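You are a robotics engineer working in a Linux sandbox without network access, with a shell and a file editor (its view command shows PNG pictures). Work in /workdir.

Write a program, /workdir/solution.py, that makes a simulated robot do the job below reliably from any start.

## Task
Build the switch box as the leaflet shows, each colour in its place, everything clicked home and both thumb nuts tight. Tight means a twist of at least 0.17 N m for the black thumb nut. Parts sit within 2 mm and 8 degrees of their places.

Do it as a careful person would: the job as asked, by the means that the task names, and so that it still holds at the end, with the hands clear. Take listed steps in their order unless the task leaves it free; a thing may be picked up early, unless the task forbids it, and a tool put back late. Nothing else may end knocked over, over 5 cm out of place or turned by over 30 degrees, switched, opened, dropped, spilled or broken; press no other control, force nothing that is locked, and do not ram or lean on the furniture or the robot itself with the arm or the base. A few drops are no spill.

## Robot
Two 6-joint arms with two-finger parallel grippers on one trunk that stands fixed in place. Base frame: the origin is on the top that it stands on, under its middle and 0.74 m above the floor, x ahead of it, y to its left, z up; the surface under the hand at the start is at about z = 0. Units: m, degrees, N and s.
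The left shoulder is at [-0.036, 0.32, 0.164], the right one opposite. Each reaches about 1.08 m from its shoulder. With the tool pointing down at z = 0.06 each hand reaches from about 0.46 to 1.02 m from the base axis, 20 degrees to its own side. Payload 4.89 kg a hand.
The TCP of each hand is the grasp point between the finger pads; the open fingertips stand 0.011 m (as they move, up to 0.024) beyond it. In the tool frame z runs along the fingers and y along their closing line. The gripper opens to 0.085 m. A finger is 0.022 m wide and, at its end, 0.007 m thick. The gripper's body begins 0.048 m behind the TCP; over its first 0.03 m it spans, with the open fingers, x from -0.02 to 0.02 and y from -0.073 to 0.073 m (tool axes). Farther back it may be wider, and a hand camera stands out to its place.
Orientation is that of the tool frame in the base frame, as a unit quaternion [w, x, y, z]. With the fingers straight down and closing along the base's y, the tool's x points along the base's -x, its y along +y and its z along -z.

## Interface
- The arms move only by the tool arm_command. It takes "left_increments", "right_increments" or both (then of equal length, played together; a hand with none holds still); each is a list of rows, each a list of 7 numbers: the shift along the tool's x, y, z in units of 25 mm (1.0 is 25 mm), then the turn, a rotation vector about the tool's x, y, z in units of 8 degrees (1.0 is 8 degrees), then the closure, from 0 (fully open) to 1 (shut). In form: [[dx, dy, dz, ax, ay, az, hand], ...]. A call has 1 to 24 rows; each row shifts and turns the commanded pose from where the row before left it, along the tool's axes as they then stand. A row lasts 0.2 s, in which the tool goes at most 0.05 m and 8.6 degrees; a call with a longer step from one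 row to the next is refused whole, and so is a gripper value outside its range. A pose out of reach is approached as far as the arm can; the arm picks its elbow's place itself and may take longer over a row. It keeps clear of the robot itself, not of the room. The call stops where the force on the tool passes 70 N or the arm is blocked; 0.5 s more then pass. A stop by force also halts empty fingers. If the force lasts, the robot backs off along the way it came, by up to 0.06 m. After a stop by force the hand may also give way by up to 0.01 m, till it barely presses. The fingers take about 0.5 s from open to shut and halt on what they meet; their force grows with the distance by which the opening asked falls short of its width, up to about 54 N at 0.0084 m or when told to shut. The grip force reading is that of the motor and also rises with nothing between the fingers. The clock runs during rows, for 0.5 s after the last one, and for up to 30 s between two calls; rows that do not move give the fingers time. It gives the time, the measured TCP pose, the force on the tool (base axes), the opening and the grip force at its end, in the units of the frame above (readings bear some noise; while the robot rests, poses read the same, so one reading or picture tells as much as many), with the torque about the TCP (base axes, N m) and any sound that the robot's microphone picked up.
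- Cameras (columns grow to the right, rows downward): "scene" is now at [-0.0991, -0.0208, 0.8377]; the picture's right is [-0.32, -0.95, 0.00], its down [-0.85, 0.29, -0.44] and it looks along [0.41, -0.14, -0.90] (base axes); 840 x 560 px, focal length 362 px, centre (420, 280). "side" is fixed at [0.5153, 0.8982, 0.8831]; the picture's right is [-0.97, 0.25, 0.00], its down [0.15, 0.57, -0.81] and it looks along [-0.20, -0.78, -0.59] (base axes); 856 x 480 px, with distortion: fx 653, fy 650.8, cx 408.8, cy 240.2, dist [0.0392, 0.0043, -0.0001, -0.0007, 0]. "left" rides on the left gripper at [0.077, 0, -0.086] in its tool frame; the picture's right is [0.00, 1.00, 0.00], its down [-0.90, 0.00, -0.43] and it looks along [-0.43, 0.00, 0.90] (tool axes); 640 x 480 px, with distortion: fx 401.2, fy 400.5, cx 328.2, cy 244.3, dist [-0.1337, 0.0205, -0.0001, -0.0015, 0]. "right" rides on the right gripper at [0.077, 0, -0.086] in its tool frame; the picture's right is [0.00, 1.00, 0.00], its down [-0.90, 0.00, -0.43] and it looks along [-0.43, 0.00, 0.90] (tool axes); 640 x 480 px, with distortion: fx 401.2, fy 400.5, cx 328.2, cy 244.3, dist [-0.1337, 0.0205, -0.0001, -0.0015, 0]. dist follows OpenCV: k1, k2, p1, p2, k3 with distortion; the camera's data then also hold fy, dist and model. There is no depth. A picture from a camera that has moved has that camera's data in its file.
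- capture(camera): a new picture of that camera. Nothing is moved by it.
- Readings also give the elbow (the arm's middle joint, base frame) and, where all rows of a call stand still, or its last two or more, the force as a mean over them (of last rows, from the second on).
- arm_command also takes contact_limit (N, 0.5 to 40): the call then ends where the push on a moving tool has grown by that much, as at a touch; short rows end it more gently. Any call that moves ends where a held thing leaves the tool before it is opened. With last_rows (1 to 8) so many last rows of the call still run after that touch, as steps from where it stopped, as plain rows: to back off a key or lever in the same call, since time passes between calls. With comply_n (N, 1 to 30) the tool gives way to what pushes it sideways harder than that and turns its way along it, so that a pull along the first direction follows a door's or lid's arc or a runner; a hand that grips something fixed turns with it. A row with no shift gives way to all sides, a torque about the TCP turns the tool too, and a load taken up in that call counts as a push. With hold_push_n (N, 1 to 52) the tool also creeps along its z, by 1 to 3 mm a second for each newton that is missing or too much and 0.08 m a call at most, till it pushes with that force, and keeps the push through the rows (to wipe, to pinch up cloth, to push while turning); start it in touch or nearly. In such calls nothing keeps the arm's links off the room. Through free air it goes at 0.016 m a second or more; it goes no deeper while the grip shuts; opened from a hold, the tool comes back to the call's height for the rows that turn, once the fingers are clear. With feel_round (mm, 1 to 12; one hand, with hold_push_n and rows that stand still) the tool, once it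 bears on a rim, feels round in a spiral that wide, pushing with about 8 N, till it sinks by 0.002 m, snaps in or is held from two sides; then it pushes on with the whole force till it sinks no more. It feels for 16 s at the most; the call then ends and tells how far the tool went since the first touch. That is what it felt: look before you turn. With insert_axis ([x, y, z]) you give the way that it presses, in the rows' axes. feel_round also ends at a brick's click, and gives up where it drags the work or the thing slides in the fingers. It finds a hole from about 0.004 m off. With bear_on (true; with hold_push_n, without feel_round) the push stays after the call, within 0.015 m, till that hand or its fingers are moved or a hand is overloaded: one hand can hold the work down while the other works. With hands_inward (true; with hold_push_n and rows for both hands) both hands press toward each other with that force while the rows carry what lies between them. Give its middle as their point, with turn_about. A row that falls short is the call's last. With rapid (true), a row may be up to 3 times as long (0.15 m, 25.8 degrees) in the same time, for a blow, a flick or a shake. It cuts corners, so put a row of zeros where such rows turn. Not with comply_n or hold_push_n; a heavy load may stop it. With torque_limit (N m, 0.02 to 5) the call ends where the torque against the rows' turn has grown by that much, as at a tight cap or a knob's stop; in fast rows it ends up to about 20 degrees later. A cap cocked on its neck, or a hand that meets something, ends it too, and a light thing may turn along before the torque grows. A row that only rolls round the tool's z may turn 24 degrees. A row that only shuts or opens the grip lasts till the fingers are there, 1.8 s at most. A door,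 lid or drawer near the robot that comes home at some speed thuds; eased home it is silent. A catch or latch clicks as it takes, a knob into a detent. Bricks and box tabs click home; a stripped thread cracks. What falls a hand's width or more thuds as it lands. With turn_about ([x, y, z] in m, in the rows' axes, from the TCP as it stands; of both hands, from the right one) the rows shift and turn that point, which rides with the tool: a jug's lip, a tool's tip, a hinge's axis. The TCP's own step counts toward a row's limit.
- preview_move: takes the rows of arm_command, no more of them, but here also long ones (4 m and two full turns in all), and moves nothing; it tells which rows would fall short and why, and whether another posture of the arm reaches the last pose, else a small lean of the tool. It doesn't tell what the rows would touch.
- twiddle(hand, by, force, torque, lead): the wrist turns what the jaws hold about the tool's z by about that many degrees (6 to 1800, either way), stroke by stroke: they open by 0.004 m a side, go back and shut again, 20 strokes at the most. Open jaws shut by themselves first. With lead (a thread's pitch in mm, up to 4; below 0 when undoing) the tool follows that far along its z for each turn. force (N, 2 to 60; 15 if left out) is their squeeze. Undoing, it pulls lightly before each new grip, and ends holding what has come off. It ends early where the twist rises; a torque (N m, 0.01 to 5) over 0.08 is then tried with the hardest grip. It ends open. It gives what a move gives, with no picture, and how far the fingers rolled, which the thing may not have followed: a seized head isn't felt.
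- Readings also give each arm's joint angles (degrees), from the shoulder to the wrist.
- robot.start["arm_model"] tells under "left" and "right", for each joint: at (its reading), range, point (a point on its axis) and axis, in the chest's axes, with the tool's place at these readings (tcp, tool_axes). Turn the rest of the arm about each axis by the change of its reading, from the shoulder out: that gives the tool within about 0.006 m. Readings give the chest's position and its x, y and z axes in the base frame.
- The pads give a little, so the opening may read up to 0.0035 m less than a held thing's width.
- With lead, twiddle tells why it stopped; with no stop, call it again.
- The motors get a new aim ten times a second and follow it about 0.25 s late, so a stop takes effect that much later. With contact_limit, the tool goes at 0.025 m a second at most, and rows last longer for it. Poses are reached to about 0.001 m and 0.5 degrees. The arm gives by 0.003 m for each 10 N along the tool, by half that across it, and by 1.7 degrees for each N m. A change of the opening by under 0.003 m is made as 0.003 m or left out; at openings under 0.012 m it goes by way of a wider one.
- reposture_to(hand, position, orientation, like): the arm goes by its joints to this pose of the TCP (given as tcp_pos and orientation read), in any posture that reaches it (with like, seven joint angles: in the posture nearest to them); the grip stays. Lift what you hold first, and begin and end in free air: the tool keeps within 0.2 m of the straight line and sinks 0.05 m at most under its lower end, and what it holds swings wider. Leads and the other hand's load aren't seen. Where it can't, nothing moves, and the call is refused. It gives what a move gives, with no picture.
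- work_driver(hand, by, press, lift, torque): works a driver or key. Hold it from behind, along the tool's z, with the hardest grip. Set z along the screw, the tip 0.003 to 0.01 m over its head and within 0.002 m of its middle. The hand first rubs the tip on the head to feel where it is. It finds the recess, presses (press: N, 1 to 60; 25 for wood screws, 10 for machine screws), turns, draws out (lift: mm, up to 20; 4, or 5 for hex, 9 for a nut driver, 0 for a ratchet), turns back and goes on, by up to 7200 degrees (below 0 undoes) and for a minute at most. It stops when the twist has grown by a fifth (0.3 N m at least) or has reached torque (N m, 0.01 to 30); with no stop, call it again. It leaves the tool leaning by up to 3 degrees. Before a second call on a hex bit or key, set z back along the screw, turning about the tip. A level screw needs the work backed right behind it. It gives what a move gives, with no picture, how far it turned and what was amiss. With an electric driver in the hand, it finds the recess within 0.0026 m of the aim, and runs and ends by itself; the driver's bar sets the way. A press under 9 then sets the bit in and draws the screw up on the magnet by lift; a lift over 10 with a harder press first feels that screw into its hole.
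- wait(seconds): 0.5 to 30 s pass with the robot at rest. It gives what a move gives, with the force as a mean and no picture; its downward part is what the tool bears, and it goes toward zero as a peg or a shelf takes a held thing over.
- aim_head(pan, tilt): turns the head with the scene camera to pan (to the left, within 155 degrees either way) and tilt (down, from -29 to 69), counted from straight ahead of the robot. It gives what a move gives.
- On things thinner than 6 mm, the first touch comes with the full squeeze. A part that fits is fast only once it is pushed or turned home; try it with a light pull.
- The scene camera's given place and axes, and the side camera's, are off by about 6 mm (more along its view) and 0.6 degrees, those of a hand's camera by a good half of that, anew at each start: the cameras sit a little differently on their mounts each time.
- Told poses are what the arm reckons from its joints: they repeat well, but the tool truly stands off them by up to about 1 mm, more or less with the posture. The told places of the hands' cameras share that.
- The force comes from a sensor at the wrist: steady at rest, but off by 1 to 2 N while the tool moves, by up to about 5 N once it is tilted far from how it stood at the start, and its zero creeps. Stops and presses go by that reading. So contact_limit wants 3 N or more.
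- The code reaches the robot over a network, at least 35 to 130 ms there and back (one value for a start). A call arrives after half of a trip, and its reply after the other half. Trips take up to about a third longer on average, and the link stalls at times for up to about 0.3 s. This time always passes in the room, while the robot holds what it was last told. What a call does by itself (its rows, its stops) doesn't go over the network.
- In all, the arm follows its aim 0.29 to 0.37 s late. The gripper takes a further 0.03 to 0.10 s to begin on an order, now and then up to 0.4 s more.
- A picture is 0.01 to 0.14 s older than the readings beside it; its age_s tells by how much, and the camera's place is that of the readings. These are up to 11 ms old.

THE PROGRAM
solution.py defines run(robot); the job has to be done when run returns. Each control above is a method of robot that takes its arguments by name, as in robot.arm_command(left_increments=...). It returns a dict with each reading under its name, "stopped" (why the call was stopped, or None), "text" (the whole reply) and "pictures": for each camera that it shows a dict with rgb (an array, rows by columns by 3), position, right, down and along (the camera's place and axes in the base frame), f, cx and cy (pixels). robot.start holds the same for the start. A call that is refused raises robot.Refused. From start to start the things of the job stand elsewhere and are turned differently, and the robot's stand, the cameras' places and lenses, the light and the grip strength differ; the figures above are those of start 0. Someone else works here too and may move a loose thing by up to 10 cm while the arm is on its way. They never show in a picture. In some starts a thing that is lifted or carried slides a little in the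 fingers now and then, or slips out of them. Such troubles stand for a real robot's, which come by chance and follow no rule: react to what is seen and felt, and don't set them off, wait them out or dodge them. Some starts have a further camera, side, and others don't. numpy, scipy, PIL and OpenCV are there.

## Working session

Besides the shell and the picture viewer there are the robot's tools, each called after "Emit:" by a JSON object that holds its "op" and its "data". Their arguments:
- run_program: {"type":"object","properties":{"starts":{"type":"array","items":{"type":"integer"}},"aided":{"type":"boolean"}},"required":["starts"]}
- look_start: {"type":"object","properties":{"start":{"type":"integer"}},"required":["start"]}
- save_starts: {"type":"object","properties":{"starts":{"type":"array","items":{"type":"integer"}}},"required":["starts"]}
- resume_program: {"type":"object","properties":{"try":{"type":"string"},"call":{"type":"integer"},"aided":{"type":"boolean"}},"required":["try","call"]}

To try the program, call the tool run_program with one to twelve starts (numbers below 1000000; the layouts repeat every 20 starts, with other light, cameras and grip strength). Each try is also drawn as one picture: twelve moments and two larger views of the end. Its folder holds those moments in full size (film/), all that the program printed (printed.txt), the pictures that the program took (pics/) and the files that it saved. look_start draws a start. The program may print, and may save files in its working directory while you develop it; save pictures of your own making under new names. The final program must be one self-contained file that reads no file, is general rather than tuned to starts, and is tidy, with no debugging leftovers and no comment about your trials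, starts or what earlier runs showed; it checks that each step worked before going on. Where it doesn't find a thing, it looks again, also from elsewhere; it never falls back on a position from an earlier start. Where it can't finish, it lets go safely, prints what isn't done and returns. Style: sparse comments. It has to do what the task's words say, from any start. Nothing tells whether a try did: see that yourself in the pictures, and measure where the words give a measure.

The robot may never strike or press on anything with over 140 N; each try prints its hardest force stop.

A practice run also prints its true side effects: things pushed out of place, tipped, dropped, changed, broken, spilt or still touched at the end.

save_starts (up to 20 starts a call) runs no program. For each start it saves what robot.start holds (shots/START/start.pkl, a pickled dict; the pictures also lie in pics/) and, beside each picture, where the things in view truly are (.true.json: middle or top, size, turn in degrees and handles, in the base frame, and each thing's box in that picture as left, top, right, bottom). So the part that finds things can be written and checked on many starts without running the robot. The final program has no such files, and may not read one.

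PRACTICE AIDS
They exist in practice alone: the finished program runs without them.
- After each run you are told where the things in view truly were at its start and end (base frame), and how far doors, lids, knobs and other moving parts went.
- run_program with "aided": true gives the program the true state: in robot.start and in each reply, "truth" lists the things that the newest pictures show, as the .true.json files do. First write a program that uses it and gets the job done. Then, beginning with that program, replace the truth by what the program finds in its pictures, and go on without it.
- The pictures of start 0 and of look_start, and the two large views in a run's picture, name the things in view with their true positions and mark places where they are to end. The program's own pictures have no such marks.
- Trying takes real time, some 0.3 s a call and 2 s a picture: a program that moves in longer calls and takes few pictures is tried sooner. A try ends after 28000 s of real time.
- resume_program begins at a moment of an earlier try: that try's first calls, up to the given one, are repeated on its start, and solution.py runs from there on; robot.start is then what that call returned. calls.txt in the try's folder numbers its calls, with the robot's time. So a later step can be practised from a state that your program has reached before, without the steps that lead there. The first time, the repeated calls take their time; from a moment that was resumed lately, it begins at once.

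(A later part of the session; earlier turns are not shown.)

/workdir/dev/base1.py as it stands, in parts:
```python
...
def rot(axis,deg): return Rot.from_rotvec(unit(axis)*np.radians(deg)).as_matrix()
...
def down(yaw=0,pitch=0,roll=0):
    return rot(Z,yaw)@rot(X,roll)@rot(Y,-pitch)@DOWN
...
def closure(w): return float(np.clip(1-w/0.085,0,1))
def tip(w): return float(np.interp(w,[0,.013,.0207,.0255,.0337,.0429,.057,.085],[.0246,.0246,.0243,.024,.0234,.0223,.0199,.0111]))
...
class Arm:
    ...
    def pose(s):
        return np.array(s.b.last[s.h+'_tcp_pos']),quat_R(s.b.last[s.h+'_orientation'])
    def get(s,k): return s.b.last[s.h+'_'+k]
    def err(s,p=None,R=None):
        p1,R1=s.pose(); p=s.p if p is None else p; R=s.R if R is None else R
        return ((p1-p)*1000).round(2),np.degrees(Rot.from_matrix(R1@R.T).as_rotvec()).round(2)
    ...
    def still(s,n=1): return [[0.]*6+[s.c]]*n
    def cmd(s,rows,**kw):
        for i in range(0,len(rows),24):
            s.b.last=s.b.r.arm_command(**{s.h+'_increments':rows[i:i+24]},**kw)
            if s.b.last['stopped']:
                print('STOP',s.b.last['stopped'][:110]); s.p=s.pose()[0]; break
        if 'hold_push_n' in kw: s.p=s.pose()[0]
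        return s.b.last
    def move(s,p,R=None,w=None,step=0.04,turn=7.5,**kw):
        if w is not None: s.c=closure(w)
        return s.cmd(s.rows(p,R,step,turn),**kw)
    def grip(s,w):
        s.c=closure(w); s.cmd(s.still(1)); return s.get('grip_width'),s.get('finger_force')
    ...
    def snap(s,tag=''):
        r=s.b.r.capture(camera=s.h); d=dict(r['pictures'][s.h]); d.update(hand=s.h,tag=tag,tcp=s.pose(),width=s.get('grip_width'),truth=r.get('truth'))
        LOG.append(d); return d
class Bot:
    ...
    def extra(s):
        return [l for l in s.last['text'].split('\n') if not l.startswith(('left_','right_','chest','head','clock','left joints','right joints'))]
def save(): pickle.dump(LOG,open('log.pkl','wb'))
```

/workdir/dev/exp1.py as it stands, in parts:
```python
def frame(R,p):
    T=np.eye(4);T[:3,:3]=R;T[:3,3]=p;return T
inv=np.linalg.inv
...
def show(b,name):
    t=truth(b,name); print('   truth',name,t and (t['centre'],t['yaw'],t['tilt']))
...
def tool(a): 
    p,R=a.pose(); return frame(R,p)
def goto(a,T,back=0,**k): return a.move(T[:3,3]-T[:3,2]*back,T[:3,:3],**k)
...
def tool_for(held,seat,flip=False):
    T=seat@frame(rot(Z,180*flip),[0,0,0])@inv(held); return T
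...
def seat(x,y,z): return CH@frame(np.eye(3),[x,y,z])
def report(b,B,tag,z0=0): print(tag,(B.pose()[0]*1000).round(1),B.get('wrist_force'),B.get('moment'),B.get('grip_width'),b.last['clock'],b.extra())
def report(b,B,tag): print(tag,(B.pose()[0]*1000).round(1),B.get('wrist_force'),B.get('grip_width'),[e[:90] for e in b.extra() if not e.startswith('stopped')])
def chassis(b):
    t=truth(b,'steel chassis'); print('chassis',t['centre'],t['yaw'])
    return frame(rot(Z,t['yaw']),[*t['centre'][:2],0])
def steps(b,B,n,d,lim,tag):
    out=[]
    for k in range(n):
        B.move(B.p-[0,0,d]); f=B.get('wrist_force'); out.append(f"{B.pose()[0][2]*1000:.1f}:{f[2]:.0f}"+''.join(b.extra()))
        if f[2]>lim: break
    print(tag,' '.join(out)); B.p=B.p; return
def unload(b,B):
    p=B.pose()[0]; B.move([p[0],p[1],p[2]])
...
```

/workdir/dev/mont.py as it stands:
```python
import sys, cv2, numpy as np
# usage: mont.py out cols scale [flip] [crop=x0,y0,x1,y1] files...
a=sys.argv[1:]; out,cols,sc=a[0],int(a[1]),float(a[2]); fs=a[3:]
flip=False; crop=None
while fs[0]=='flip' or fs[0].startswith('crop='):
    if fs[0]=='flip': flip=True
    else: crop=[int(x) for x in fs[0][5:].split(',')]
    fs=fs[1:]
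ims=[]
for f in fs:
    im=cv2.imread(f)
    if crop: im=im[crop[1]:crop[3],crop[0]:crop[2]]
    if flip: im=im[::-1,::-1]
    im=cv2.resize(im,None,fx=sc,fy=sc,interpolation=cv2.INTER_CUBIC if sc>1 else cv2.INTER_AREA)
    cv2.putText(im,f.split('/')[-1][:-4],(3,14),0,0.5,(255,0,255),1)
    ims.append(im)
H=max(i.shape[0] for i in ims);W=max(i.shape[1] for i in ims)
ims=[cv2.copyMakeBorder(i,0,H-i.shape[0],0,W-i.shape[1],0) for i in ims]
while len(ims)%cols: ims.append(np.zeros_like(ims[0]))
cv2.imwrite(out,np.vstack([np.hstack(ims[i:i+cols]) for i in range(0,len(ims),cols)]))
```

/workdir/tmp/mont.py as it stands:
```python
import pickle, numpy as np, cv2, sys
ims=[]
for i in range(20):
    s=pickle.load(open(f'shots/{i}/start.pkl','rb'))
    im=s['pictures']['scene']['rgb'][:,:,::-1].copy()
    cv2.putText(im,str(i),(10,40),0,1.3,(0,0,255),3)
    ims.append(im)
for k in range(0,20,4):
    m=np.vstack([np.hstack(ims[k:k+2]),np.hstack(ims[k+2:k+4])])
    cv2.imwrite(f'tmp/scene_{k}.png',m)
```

```bash
cd /workdir; cat dev/base1.py dev/exp1.py > solution.py; cat >> solution.py <<'EOF'
def top_pick(b,A,p,yaw,width,z,squeeze=.009):
    R=down(yaw); q=np.array([p[0],p[1],z+tip(width)])
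    A.move(q+[0,0,.12],R,w=width+.012); A.move(q+[0,0,.02]); A.move(q,step=.007)
    print('pick',A.err(),A.grip(width-squeeze),A.get('wrist_force')); T=tool(A)
    A.move(q+[0,0,.11]); A.cmd(A.still(3)); print('lifted',A.get('grip_width'),A.get('wrist_force')); A.snap(); return T
def run(robot):
    b=Bot(robot); L,R=b.L,b.R
    p,Rr=R.p,R.R
    rows=R.rows([.207,.2,.145],down(-5),step=.1,turn=30); R.p,R.R=p,Rr
    L.move([0.4,0.5,0.3],down(0))
    print(robot.preview_move(right_increments=rows))
    R.move([.35,-.35,.25],down(0))
    C=frame(rot(Z,-69.6),[.4191,.2788,0])
    hb=inv(top_pick(b,L,C[:3,3],20.4-90,.056,.056-.02))@C
    L.move([.305,.14,.2],down(-90)); L.snap()
    T=tool_for(hb,seat(0,0,.004)); print('home',T[:3,3]*1000)
    goto(L,T,.075); L.snap(); goto(L,T,.02); L.snap()
    L.cmd(L.rows(T[:3,3]-[0,0,.003],step=.002),contact_limit=3); report(b,L,'touch'); L.snap()
    L.cmd(L.still(3),hold_push_n=10,feel_round=2); report(b,L,'feel'); show(b,'grey cover')
    steps(b,L,10,.002,25,'push'); unload(b,L)
    L.grip(.07); L.move(L.p+[0,0,.08]); L.snap(); show(b,'grey cover'); CHs=chassis(b)
    N=frame(np.eye(3),[.219,.015,0])
    hb=inv(top_pick(b,L,N[:3,3],-10,.024,.003))@N
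    L.move([.305,.06,.17],down(0))
    T=tool_for(hb,frame(rot(Z,10),(CHs@[.097,0,.06,1])[:3])); print('home',T[:3,3]*1000)
    goto(L,T,.02); L.snap()
    L.cmd(L.rows(T[:3,3],step=.002),contact_limit=3); report(b,L,'touch'); L.snap()
    L.cmd(L.still(3),hold_push_n=8,feel_round=2); report(b,L,'feel'); L.snap()
    for k in range(5):
        b.last=robot.twiddle(hand='left',by=1080,force=15,torque=0.25,lead=0.8); print(b.extra(),b.last['clock'],L.pose()[0]*1000,L.get('wrist_force'),L.get('joint angles')[-1]); L.snap()
        print([(t['centre'],t['yaw'],t['tilt']) for t in robot.capture(camera='scene')['truth'] if 'nut' in t['name'] or 'chassis' in t['name']])
        if b.last['stopped']: break
    save()
EOF
```

```text
(no output)
```

Emit:
{"op": "run_program", "data": {"starts": [14], "aided": true}}

```text
start 14: the program ran to its end; ended at 223 s after 51 calls; force stops 0; side effects: none; picture: runs/011_start14/film.png
truly, at the start (base frame, m): steel chassis middle [0.305, 0.14, 0.036], turned -90.0 degrees; grey cover middle [0.419, 0.279, 0.028], turned -70.0 degrees; brown blade fuse middle [0.446, 0.12, 0.002], turned -12.0 degrees; red blade fuse middle [0.202, 0.201, 0.002], turned -5.0 degrees; yellow blade fuse middle [0.402, -0.089, 0.002], turned 131.0 degrees; plug-in relay middle [0.333, -0.016, 0.008], turned -94.0 degrees; black thumb nut middle [0.199, -0.16, 0.008], turned -56.0 degrees; black thumb nut middle [0.219, 0.015, 0.008], turned 175.0 degrees; panel voltmeter middle [0.446, -0.03, 0.011], turned -78.0 degrees; red rocker switch middle [0.142, -0.075, 0.007], turned -5.0 degrees; green rocker switch middle [0.215, -0.109, 0.007], turned 102.0 degrees; yellow rocker switch middle [0.4, 0.067, 0.007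], turned -135.0 degrees; blue rocker switch middle [0.397, 0.023, 0.007], turned 7.0 degrees; red pilot lamp middle [0.371, 0.122, 0.006], turned -172.0 degrees; green pilot lamp middle [0.293, -0.016, 0.006], turned 27.0 degrees; yellow pilot lamp middle [0.453, -0.136, 0.006], turned 117.0 degrees
truly, at the end (base frame, m): steel chassis middle [0.314, 0.136, 0.036], turned -99.0 degrees; grey cover middle [0.313, 0.136, 0.033], turned -99.0 degrees; brown blade fuse middle [0.446, 0.12, 0.002], turned -12.0 degrees; red blade fuse middle [0.202, 0.201, 0.002], turned -5.0 degrees; yellow blade fuse middle [0.402, -0.089, 0.002], turned 131.0 degrees; plug-in relay middle [0.333, -0.016, 0.008], turned -94.0 degrees; black thumb nut middle [0.199, -0.16, 0.008], turned -56.0 degrees; black thumb nut middle [0.299, 0.04, 0.069], turned 153.0 degrees; panel voltmeter middle [0.446, -0.03, 0.011], turned -78.0 degrees; red rocker switch middle [0.142, -0.075, 0.007], turned -5.0 degrees; green rocker switch middle [0.215, -0.109, 0.007], turned 102.0 degrees; yellow rocker switch middle [0.4, 0.067, 0.007], turned -135.0 degrees; blue rocker switch middle [0.397, 0.023, 0.007], turned 7.0 degrees; red pilot lamp middle [0.371, 0.122, 0.006], turned -172.0 degrees; green pilot lamp middle [0.293, -0.016, 0.006], turned 27.0 degrees; yellow pilot lamp middle [0.453, -0.136, 0.006], turned 117.0 degrees
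28], 'yaw': 7.0, 'tilt': 84, 'foot_top_z': [-0.002, 0.016]}, {'name': 'red pilot lamp', 'centre': [0.371, 0.122, 0.006], 'size': [0.013, 0.013, 0.028], 'yaw': -172.0, 'tilt': 84, 'foot_top_z': [-0.002, 0.014]}, {'name': 'green pilot lamp', 'centre': [0.293, -0.016, 0.006], 'size': [0.013, 0.013, 0.028], 'yaw': 27.0, 'tilt': 84, 'foot_top_z': [-0.002, 0.014]}, {'name': 'yellow pilot lamp', 'centre': [0.453, -0.136, 0.006], 'size': [0.013, 0.013, 0.028], 'yaw': 117.0, 'tilt': 84, 'foot_top_z': [-0.002, 0.014]}], 'pictures': {}}
pick (array([-0.7 , -0.3 ,  0.03]), array([-0.09,  0.07, -0.2 ])) (0.0559, 37.5) [0.4, 0.1, 0.6]
lifted 0.0559 [0.2, -0.3, -1.9]
home [304.1456 139.9977  60.5   ]
STOP stopped in row 11 (left hand): the force on the tool changed by as much as was asked; the commanded pose now l
touch [304.2 139.7  63.7] [0.3, -0.9, -1.4] 0.0559 []
STOP stopped in row 3 (left hand): it sank and bears again, or is held from two sides; the commanded pose is now th
feel [301.9 138.9  60.8] [0.5, -0.2, 0.7] 0.0559 ['the left tool went since the first touch: [-0.0023, -0.0009, -0.0021]']
   truth grey cover ([0.302, 0.139, 0.033], -91.0, 0)
push 60.8:2 60.7:7 60.6:17 60.5:23 60.3:28
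   truth grey cover ([0.302, 0.139, 0.033], -91.0, 0)
chassis [0.303, 0.139, 0.036] -91.0
pick (array([-1.5 ,  0.7 , -0.79]), array([ 0.45, -0.15, -0.55])) (0.0248, 38.1) [-0.1, -0.5, 0.9]
lifted 0.0248 [0.4, -0.4, 0.0]
home [299.6099  42.4263  86.4   ]
STOP stopped in row 7 (left hand): the force on the tool changed by as much as was asked; the commanded pose now li
touch [299.   41.8  97.2] [1.2, 0.7, 0.7] 0.0248 []
STOP stopped in row 3 (left hand): it sank and bears again, or is held from two sides; the commanded pose is now th
feel [298.3  40.1  91.4] [1.8, 0.7, 0.6] 0.0248 ['the left tool went since the first touch: [-0.0003, -0.0021, 0.0]']
['fingers rolled: 1080.0', 'strokes: 7'] 126.7 [299.5  40.2  88.5] [0.6, -0.2, -0.3] -140.1
[([0.304, 0.137, 0.036], -93.0, 0), ([0.199, -0.16, 0.008], -56.0, 0), ([0.3, 0.04, 0.071], -168.0, 0)]
['fingers rolled: 910.0', 'strokes: 6'] 189.1 [299.9  40.   87. ] [0.4, 0.0, 1.1] -149.9
[([0.304, 0.137, 0.036], -93.0, 0), ([0.199, -0.16, 0.008], -56.0, 0), ([0.3, 0.04, 0.069], 4.0, 0)]
['fingers rolled: 206.0', 'strokes: 4', 'stopped: the twist at the wrist rose to the torque asked for'] 222.9 [299.5  39.9  86.6] [0.5, -0.4, 0.7] -1.3
[([0.314, 0.136, 0.036], -99.0, 0), ([0.199, -0.16, 0.008], -56.0, 0), ([0.299, 0.04, 0.069], 153.0, 0)]
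```

```bash
cd /workdir; R=$(ls -d runs/* | tail -1); head -c 1500 $R/printed.txt; python3 dev/mont.py tmp/m.png 4 0.75 $(ls $R/pics/*left.png | grep -v /000_ | head -12)
```

```text
{'stopped': None, 'text': 'right hand would fall short: row 6 (row 6: the arm would meet the other arm; short by 0.013 m and 0.0 degrees; no clear posture reaches the last pose from here; it does with the tool turned by [11.0, 10.0, 0.0] degrees about the base axes)', 'right hand would fall short': 'row 6 (row 6: the arm would meet the other arm; short by 0.013 m and 0.0 degrees; no clear posture reaches the last pose from here; it does with the tool turned by [11.0, 10.0, 0.0] degrees about the base axes)', 'truth': [{'name': 'steel chassis', 'centre': [0.305, 0.14, 0.036], 'size': [0.25, 0.06, 0.072], 'yaw': -90.0, 'tilt': 0, 'foot_top_z': [0.0, 0.072]}, {'name': 'grey cover', 'centre': [0.419, 0.279, 0.028], 'size': [0.22, 0.056, 0.056], 'yaw': -70.0, 'tilt': 0, 'foot_top_z': [0.0, 0.056]}, {'name': 'brown blade fuse', 'centre': [0.446, 0.12, 0.002], 'size': [0.005, 0.019, 0.019], 'yaw': -12.0, 'tilt': 87, 'foot_top_z': [-0.001, 0.005]}, {'name': 'red blade fuse', 'centre': [0.202, 0.201, 0.002], 'size': [0.005, 0.019, 0.019], 'yaw': -5.0, 'tilt': 87, 'foot_top_z': [-0.001, 0.005]}, {'name': 'yellow blade fuse', 'centre': [0.402, -0.089, 0.002], 'size': [0.005, 0.019, 0.019], 'yaw': 131.0, 'tilt': 87, 'foot_top_z': [-0.001, 0.005]}, {'name': 'plug-in relay', 'centre': [0.333, -0.016, 0.008], 'size': [0.023, 0.015, 0.032], 'yaw': -94.0, 'tilt': 90, 'foot_top_z': [0.0, 0.015]}, {'name': 'black thumb nut', 'centre': [0.199, -0.16, 0.008], 'size': [0.025, 0.025, 0.016], 'yaw':
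```

View /workdir/tmp/m.png

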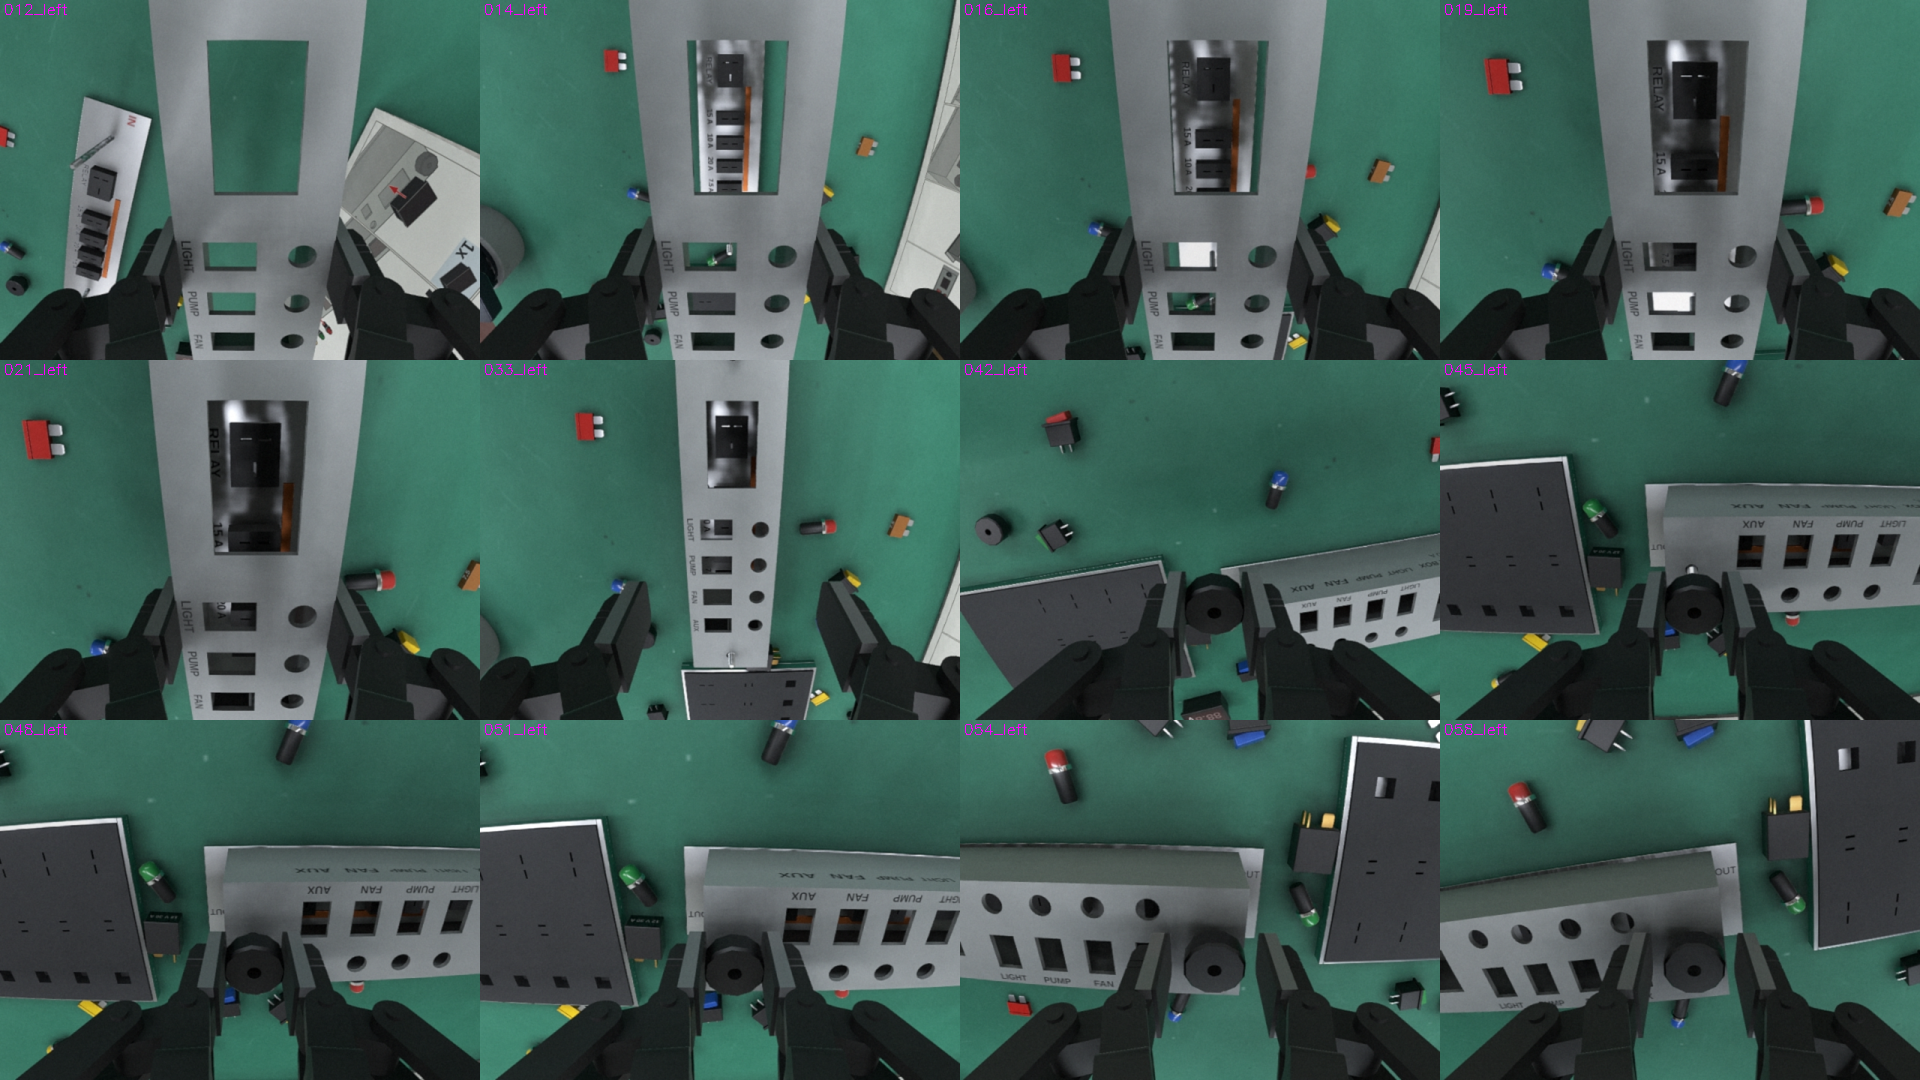

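```bash
cd /workdir; tail -3 runs/011_start14/calls.txt; cat dev/base1.py dev/exp1.py > solution.py; cat >> solution.py <<'EOF'
def yaws(b): 
    r=b.r.capture(camera='left'); return [(t['centre'],t['yaw']) for t in r['truth'] if 'chassis' in t['name'] or ('nut' in t['name'] and t['centre'][2]>.03)]
def run(robot):
    b=Bot(robot); L,R=b.L,b.R
    L.c=closure(.034)
    print(L.grip(.015),L.get('moment'))
    # undo slowly to see the breakaway twist
    L.cmd(L.still(4),hold_push_n=20); print(L.get('wrist_force'),L.get('moment'),yaws(b))
    for tq in (.2,.3,.4,.5,.6,.8,1.0):
        L.cmd([[0,0,0,0,0,.25,L.c]]*20,hold_push_n=20,torque_limit=tq); L.p,L.R=L.pose()
        print(tq,L.get('joint angles')[-1],L.get('wrist_force'),L.get('moment'),b.extra(),yaws(b))
        m=L.get('moment')[2]
        L.cmd([[0,0,0,0,0,-abs(m)*1.7/8,L.c]]+L.still(2)); print('   relaxed',L.get('moment'),L.get('joint angles')[-1])
    save()
EOF
```

```text
49 222.9 s twiddle
50 223.0 s capture
51 223.1 s capture
```

Emit:
{"op": "resume_program", "data": {"try": "011_start14", "call": 49, "aided": true}}

```text
start 14: the program ran to its end; ended at 261 s after 24 calls; force stops 0; side effects: sb cover is still touched; sb nut2 is still touched; picture: runs/012_start14/film.png
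truly, at the start (base frame, m): steel chassis middle [0.305, 0.14, 0.036], turned -90.0 degrees; grey cover middle [0.419, 0.279, 0.028], turned -70.0 degrees; brown blade fuse middle [0.446, 0.12, 0.002], turned -12.0 degrees; red blade fuse middle [0.202, 0.201, 0.002], turned -5.0 degrees; yellow blade fuse middle [0.402, -0.089, 0.002], turned 131.0 degrees; plug-in relay middle [0.333, -0.016, 0.008], turned -94.0 degrees; black thumb nut middle [0.199, -0.16, 0.008], turned -56.0 degrees; black thumb nut middle [0.219, 0.015, 0.008], turned 175.0 degrees; panel voltmeter middle [0.446, -0.03, 0.011], turned -78.0 degrees; red rocker switch middle [0.142, -0.075, 0.007], turned -5.0 degrees; green rocker switch middle [0.215, -0.109, 0.007], turned 102.0 degrees; yellow rocker switch middle [0.4, 0.067, 0.007], turned -135.0 degrees; blue rocker switch middle [0.397, 0.023, 0.007], turned 7.0 degrees; red pilot lamp middle [0.371, 0.122, 0.006], turned -172.0 degrees; green pilot lamp middle [0.293, -0.016, 0.006], turned 27.0 degrees; yellow pilot lamp middle [0.453, -0.136, 0.006], turned 117.0 degrees
truly, at the end (base frame, m): steel chassis middle [0.35, 0.124, 0.036], turned -118.0 degrees; grey cover middle [0.35, 0.124, 0.033], turned -118.0 degrees; brown blade fuse middle [0.446, 0.12, 0.002], turned -12.0 degrees; red blade fuse middle [0.202, 0.201, 0.002], turned -5.0 degrees; yellow blade fuse middle [0.402, -0.089, 0.002], turned 131.0 degrees; plug-in relay middle [0.333, -0.016, 0.008], turned -94.0 degrees; black thumb nut middle [0.199, -0.16, 0.008], turned -56.0 degrees; black thumb nut middle [0.305, 0.039, 0.069], turned 1.0 degrees; panel voltmeter middle [0.446, -0.03, 0.011], turned -78.0 degrees; red rocker switch middle [0.142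, -0.075, 0.007], turned -5.0 degrees; green rocker switch middle [0.215, -0.109, 0.007], turned 102.0 degrees; yellow rocker switch middle [0.4, 0.067, 0.007], turned -135.0 degrees; blue rocker switch middle [0.397, 0.023, 0.007], turned 7.0 degrees; red pilot lamp middle [0.389, 0.111, 0.006], turned -55.0 degrees; green pilot lamp middle [0.292, -0.015, 0.006], turned 92.0 degrees; yellow pilot lamp middle [0.453, -0.136, 0.006], turned 117.0 degrees
(0.0241, 37.1) [0.12, -0.01, -0.11]
[-3.6, 3.7, 19.6] [0.11, 0.22, -0.02] [([0.314, 0.136, 0.036], -99.0), ([0.299, 0.04, 0.069], 153.0)]
STOP stopped in row 3 (left hand): the torque grew by the amount asked; the commanded pose is now the measured one
0.2 -2.6 [0.7, -0.1, 0.8] [-0.07, 0.04, -0.26] ['stopped in row 3 (left hand): the torque grew by the amount asked; the commanded pose is now the measured one'] [([0.314, 0.136, 0.036], -99.0), ([0.299, 0.04, 0.069], 153.0)]
   relaxed [0.11, 0.04, -0.08] -2.0
STOP stopped in row 3 (left hand): the torque grew by the amount asked; the commanded pose is now the measured one
0.3 -2.9 [0.6, -0.4, 1.3] [0.03, 0.01, -0.26] ['stopped in row 3 (left hand): the torque grew by the amount asked; the commanded pose is now the measured one'] [([0.314, 0.136, 0.036], -99.0), ([0.299, 0.04, 0.069], 153.0)]
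   relaxed [0.11, -0.1, -0.19] -2.3
STOP stopped in row 3 (left hand): the torque grew by the amount asked; the commanded pose is now the measured one
0.4 -5.8 [0.3, 0.5, 1.6] [-0.02, 0.08, -0.09] ['stopped in row 3 (left hand): the torque grew by the amount asked; the commanded pose is now the measured one'] [([0.314, 0.136, 0.036], -99.0), ([0.299, 0.04, 0.069], 153.0)]
   relaxed [-0.08, 0.09, 0.11] -5.3
0.5 -44.7 [-5.0, 0.7, 21.6] [0.05, 0.16, 0.21] [] [([0.314, 0.136, 0.036], -99.0), ([0.299, 0.04, 0.069], 117.0)]
   relaxed [0.08, 0.03, 0.11] -44.9
0.6 -84.4 [-7.8, 0.6, 20.5] [0.22, 0.15, 0.32] [] [([0.314, 0.136, 0.036], -99.0), ([0.299, 0.04, 0.069], 77.0)]
   relaxed [0.17, 0.11, 0.0] -84.2
0.8 -123.4 [-7.4, 5.9, 22.1] [-0.06, 0.19, 0.43] [] [([0.314, 0.136, 0.036], -99.0), ([0.3, 0.04, 0.069], 39.0)]
   relaxed [0.28, 0.12, 0.07] -123.6
1.0 -163.1 [6.8, 2.2, 15.8] [0.63, -0.22, 0.34] [] [([0.35, 0.124, 0.036], -118.0), ([0.305, 0.039, 0.069], 1.0)]
   relaxed [0.6, -0.31, -0.08] -163.1
```

```bash
cd /workdir; grep -n twiddle runs/011_start14/calls.txt; cat dev/base1.py dev/exp1.py > solution.py; cat >> solution.py <<'EOF'
def yaws(b): 
    r=b.r.capture(camera='left'); return [(t['centre'],t['yaw']) for t in r['truth'] if 'chassis' in t['name'] or ('nut' in t['name'] and t['centre'][2]>.03)]
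def run(robot):
    b=Bot(robot); L,R=b.L,b.R
    L.c=closure(.034)
    def turn(d,step=20):
        n=int(np.ceil(abs(d)/step)); rows=[[0,0,0,0,0,d/n/8,L.c]]*n; L.R=L.R@rot(Z,d); return rows
    L.cmd(turn(-300)); L.cmd(L.still(6)); print('zero',L.get('moment'),L.get('joint angles')[-1],yaws(b))
    print(L.grip(.015)); L.cmd(L.still(6)); print('gripped',L.get('moment'),L.get('wrist_force'))
    L.move(L.p-[0,0,.002]);
    for k in range(30):
        if k==10: L.move(L.p-[0,0,.012])
        L.cmd(turn(10,5)+L.still(5)); m=L.get('moment'); print(k,L.get('joint angles')[-1],L.get('wrist_force'),m,b.extra(),end=' ')
        if k%2: print(yaws(b))
        else: b.last=robot.wait(seconds=2); print('wait',L.get('moment'))
    save()
EOF
```

```text
43:43 126.7 s twiddle
46:46 189.1 s twiddle
49:49 222.9 s twiddle
```

Emit:
{"op": "resume_program", "data": {"try": "011_start14", "call": 46, "aided": true}}

```text
start 14: the program ran to its end; ended at 304 s after 67 calls; force stops 0; side effects: sb cover is still touched; sb nut2 is still touched; picture: runs/013_start14/film.png
truly, at the start (base frame, m): steel chassis middle [0.305, 0.14, 0.036], turned -90.0 degrees; grey cover middle [0.419, 0.279, 0.028], turned -70.0 degrees; brown blade fuse middle [0.446, 0.12, 0.002], turned -12.0 degrees; red blade fuse middle [0.202, 0.201, 0.002], turned -5.0 degrees; yellow blade fuse middle [0.402, -0.089, 0.002], turned 131.0 degrees; plug-in relay middle [0.333, -0.016, 0.008], turned -94.0 degrees; black thumb nut middle [0.199, -0.16, 0.008], turned -56.0 degrees; black thumb nut middle [0.219, 0.015, 0.008], turned 175.0 degrees; panel voltmeter middle [0.446, -0.03, 0.011], turned -78.0 degrees; red rocker switch middle [0.142, -0.075, 0.007],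 turned -5.0 degrees; green rocker switch middle [0.215, -0.109, 0.007], turned 102.0 degrees; yellow rocker switch middle [0.4, 0.067, 0.007], turned -135.0 degrees; blue rocker switch middle [0.397, 0.023, 0.007], turned 7.0 degrees; red pilot lamp middle [0.371, 0.122, 0.006], turned -172.0 degrees; green pilot lamp middle [0.293, -0.016, 0.006], turned 27.0 degrees; yellow pilot lamp middle [0.453, -0.136, 0.006], turned 117.0 degrees
truly, at the end (base frame, m): steel chassis middle [0.39, 0.095, 0.036], turned -145.0 degrees; grey cover middle [0.39, 0.095, 0.033], turned -145.0 degrees; brown blade fuse middle [0.461, 0.096, 0.002], turned -55.0 degrees; red blade fuse middle [0.202, 0.201, 0.002], turned -5.0 degrees; yellow blade fuse middle [0.402, -0.089, 0.002], turned 131.0 degrees; plug-in relay middle [0.333, -0.016, 0.008], turned -94.0 degrees; black thumb nut middle [0.199, -0.16, 0.008], turned -56.0 degrees; black thumb nut middle [0.311, 0.039, 0.069], turned 92.0 degrees; panel voltmeter middle [0.446, -0.03, 0.011], turned -78.0 degrees; red rocker switch middle [0.142, -0.075, 0.007], turned -5.0 degrees; green rocker switch middle [0.215, -0.109, 0.007], turned 102.0 degrees; yellow rocker switch middle [0.404, 0.055, 0.007], turned -147.0 degrees; blue rocker switch middle [0.397, 0.023, 0.007], turned 7.0 degrees; red pilot lamp middle [0.426, 0.073, 0.006], turned -56.0 degrees; green pilot lamp middle [0.292, -0.015, 0.006], turned 92.0 degrees; yellow pilot lamp middle [0.453, -0.136, 0.006], turned 117.0 degrees
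.05] [] [([0.304, 0.137, 0.036], -93.0), ([0.3, 0.04, 0.069], -36.0)]
4 100.2 [-0.4, 0.8, 3.8] [-0.09, 0.11, 0.05] [] wait [-0.1, 0.15, 0.05]
5 89.9 [-0.1, 0.5, 2.6] [-0.04, 0.13, 0.06] [] [([0.304, 0.137, 0.036], -93.0), ([0.3, 0.04, 0.069], -56.0)]
6 80.0 [-0.3, 0.5, 4.3] [-0.1, 0.05, 0.04] [] wait [0.11, 0.03, 0.06]
7 69.9 [-0.8, 1.4, 3.9] [-0.29, 0.05, 0.03] [] [([0.305, 0.137, 0.036], -93.0), ([0.3, 0.04, 0.069], -76.0)]
8 60.0 [-1.0, 1.5, 4.0] [-0.29, -0.01, 0.05] [] wait [-0.07, 0.07, 0.04]
9 50.1 [0.1, 0.5, 2.5] [-0.1, 0.06, 0.02] [] [([0.305, 0.137, 0.036], -93.0), ([0.3, 0.04, 0.069], -96.0)]
10 40.0 [-6.4, 6.7, 33.0] [-0.07, 0.18, 0.11] [] wait [-0.12, 0.26, 0.09]
11 29.9 [-5.4, 6.6, 32.6] [-0.12, 0.29, 0.12] [] [([0.305, 0.137, 0.036], -93.0), ([0.3, 0.04, 0.069], -116.0)]
12 19.8 [-6.5, 7.8, 33.0] [-0.32, 0.22, 0.15] [] wait [-0.27, 0.31, 0.12]
13 9.9 [-2.7, 6.8, 32.4] [-0.29, 0.41, 0.16] [] [([0.305, 0.137, 0.036], -93.0), ([0.301, 0.04, 0.069], -135.0)]
14 -0.2 [-4.0, 4.0, 32.8] [-0.33, 0.28, 0.14] [] wait [-0.21, 0.4, 0.13]
15 -10.4 [-2.2, 1.8, 28.8] [-0.07, 0.31, 0.17] [] [([0.305, 0.137, 0.036], -93.0), ([0.301, 0.04, 0.069], -155.0)]
16 -20.1 [-4.0, 4.1, 33.1] [-0.17, 0.29, 0.27] [] wait [-0.08, 0.5, 0.22]
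17 -29.6 [-4.2, 3.3, 32.3] [-0.02, 0.33, 0.3] [] [([0.305, 0.137, 0.036], -93.0), ([0.301, 0.04, 0.069], -174.0)]
18 -39.7 [-3.8, 2.1, 29.7] [-0.23, 0.25, 0.37] [] wait [-0.41, 0.28, 0.23]
19 -49.5 [-3.4, 1.6, 29.4] [-0.15, 0.34, 0.36] [] [([0.306, 0.137, 0.036], -93.0), ([0.301, 0.04, 0.069], 168.0)]
20 -59.5 [-7.8, -0.9, 29.6] [-0.35, 0.28, 0.46] [] wait [-0.34, 0.32, 0.42]
21 -69.6 [-5.1, 1.2, 30.2] [-0.29, 0.32, 0.43] [] [([0.316, 0.137, 0.036], -98.0), ([0.302, 0.041, 0.069], 151.0)]
22 -79.2 [-3.9, 2.2, 30.0] [-0.14, 0.27, 0.47] [] wait [-0.14, 0.43, 0.35]
23 -89.2 [-3.1, 3.2, 30.5] [-0.23, 0.43, 0.59] [] [([0.331, 0.134, 0.036], -107.0), ([0.303, 0.041, 0.069], 135.0)]
24 -99.3 [-1.2, 6.1, 29.9] [-0.36, 0.13, 0.5] [] wait [-0.37, 0.22, 0.43]
25 -109.6 [-0.6, 6.2, 30.2] [0.1, -0.08, 0.45] [] [([0.351, 0.128, 0.036], -117.0), ([0.306, 0.042, 0.069], 121.0)]
26 -119.4 [0.2, 6.5, 28.8] [-0.15, 0.09, 0.4] [] wait [-0.1, -0.01, 0.43]
27 -129.5 [2.9, 9.5, 28.9] [-0.23, 0.11, 0.51] [] [([0.37, 0.117, 0.036], -129.0), ([0.309, 0.042, 0.069], 108.0)]
28 -139.4 [3.5, 9.4, 29.5] [-0.36, 0.31, 0.56] [] wait [-0.02, -0.19, 0.29]
29 -149.4 [5.2, 5.9, 28.7] [-0.02, -0.22, 0.41] [] [([0.39, 0.095, 0.036], -145.0), ([0.311, 0.039, 0.069], 92.0)]
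```

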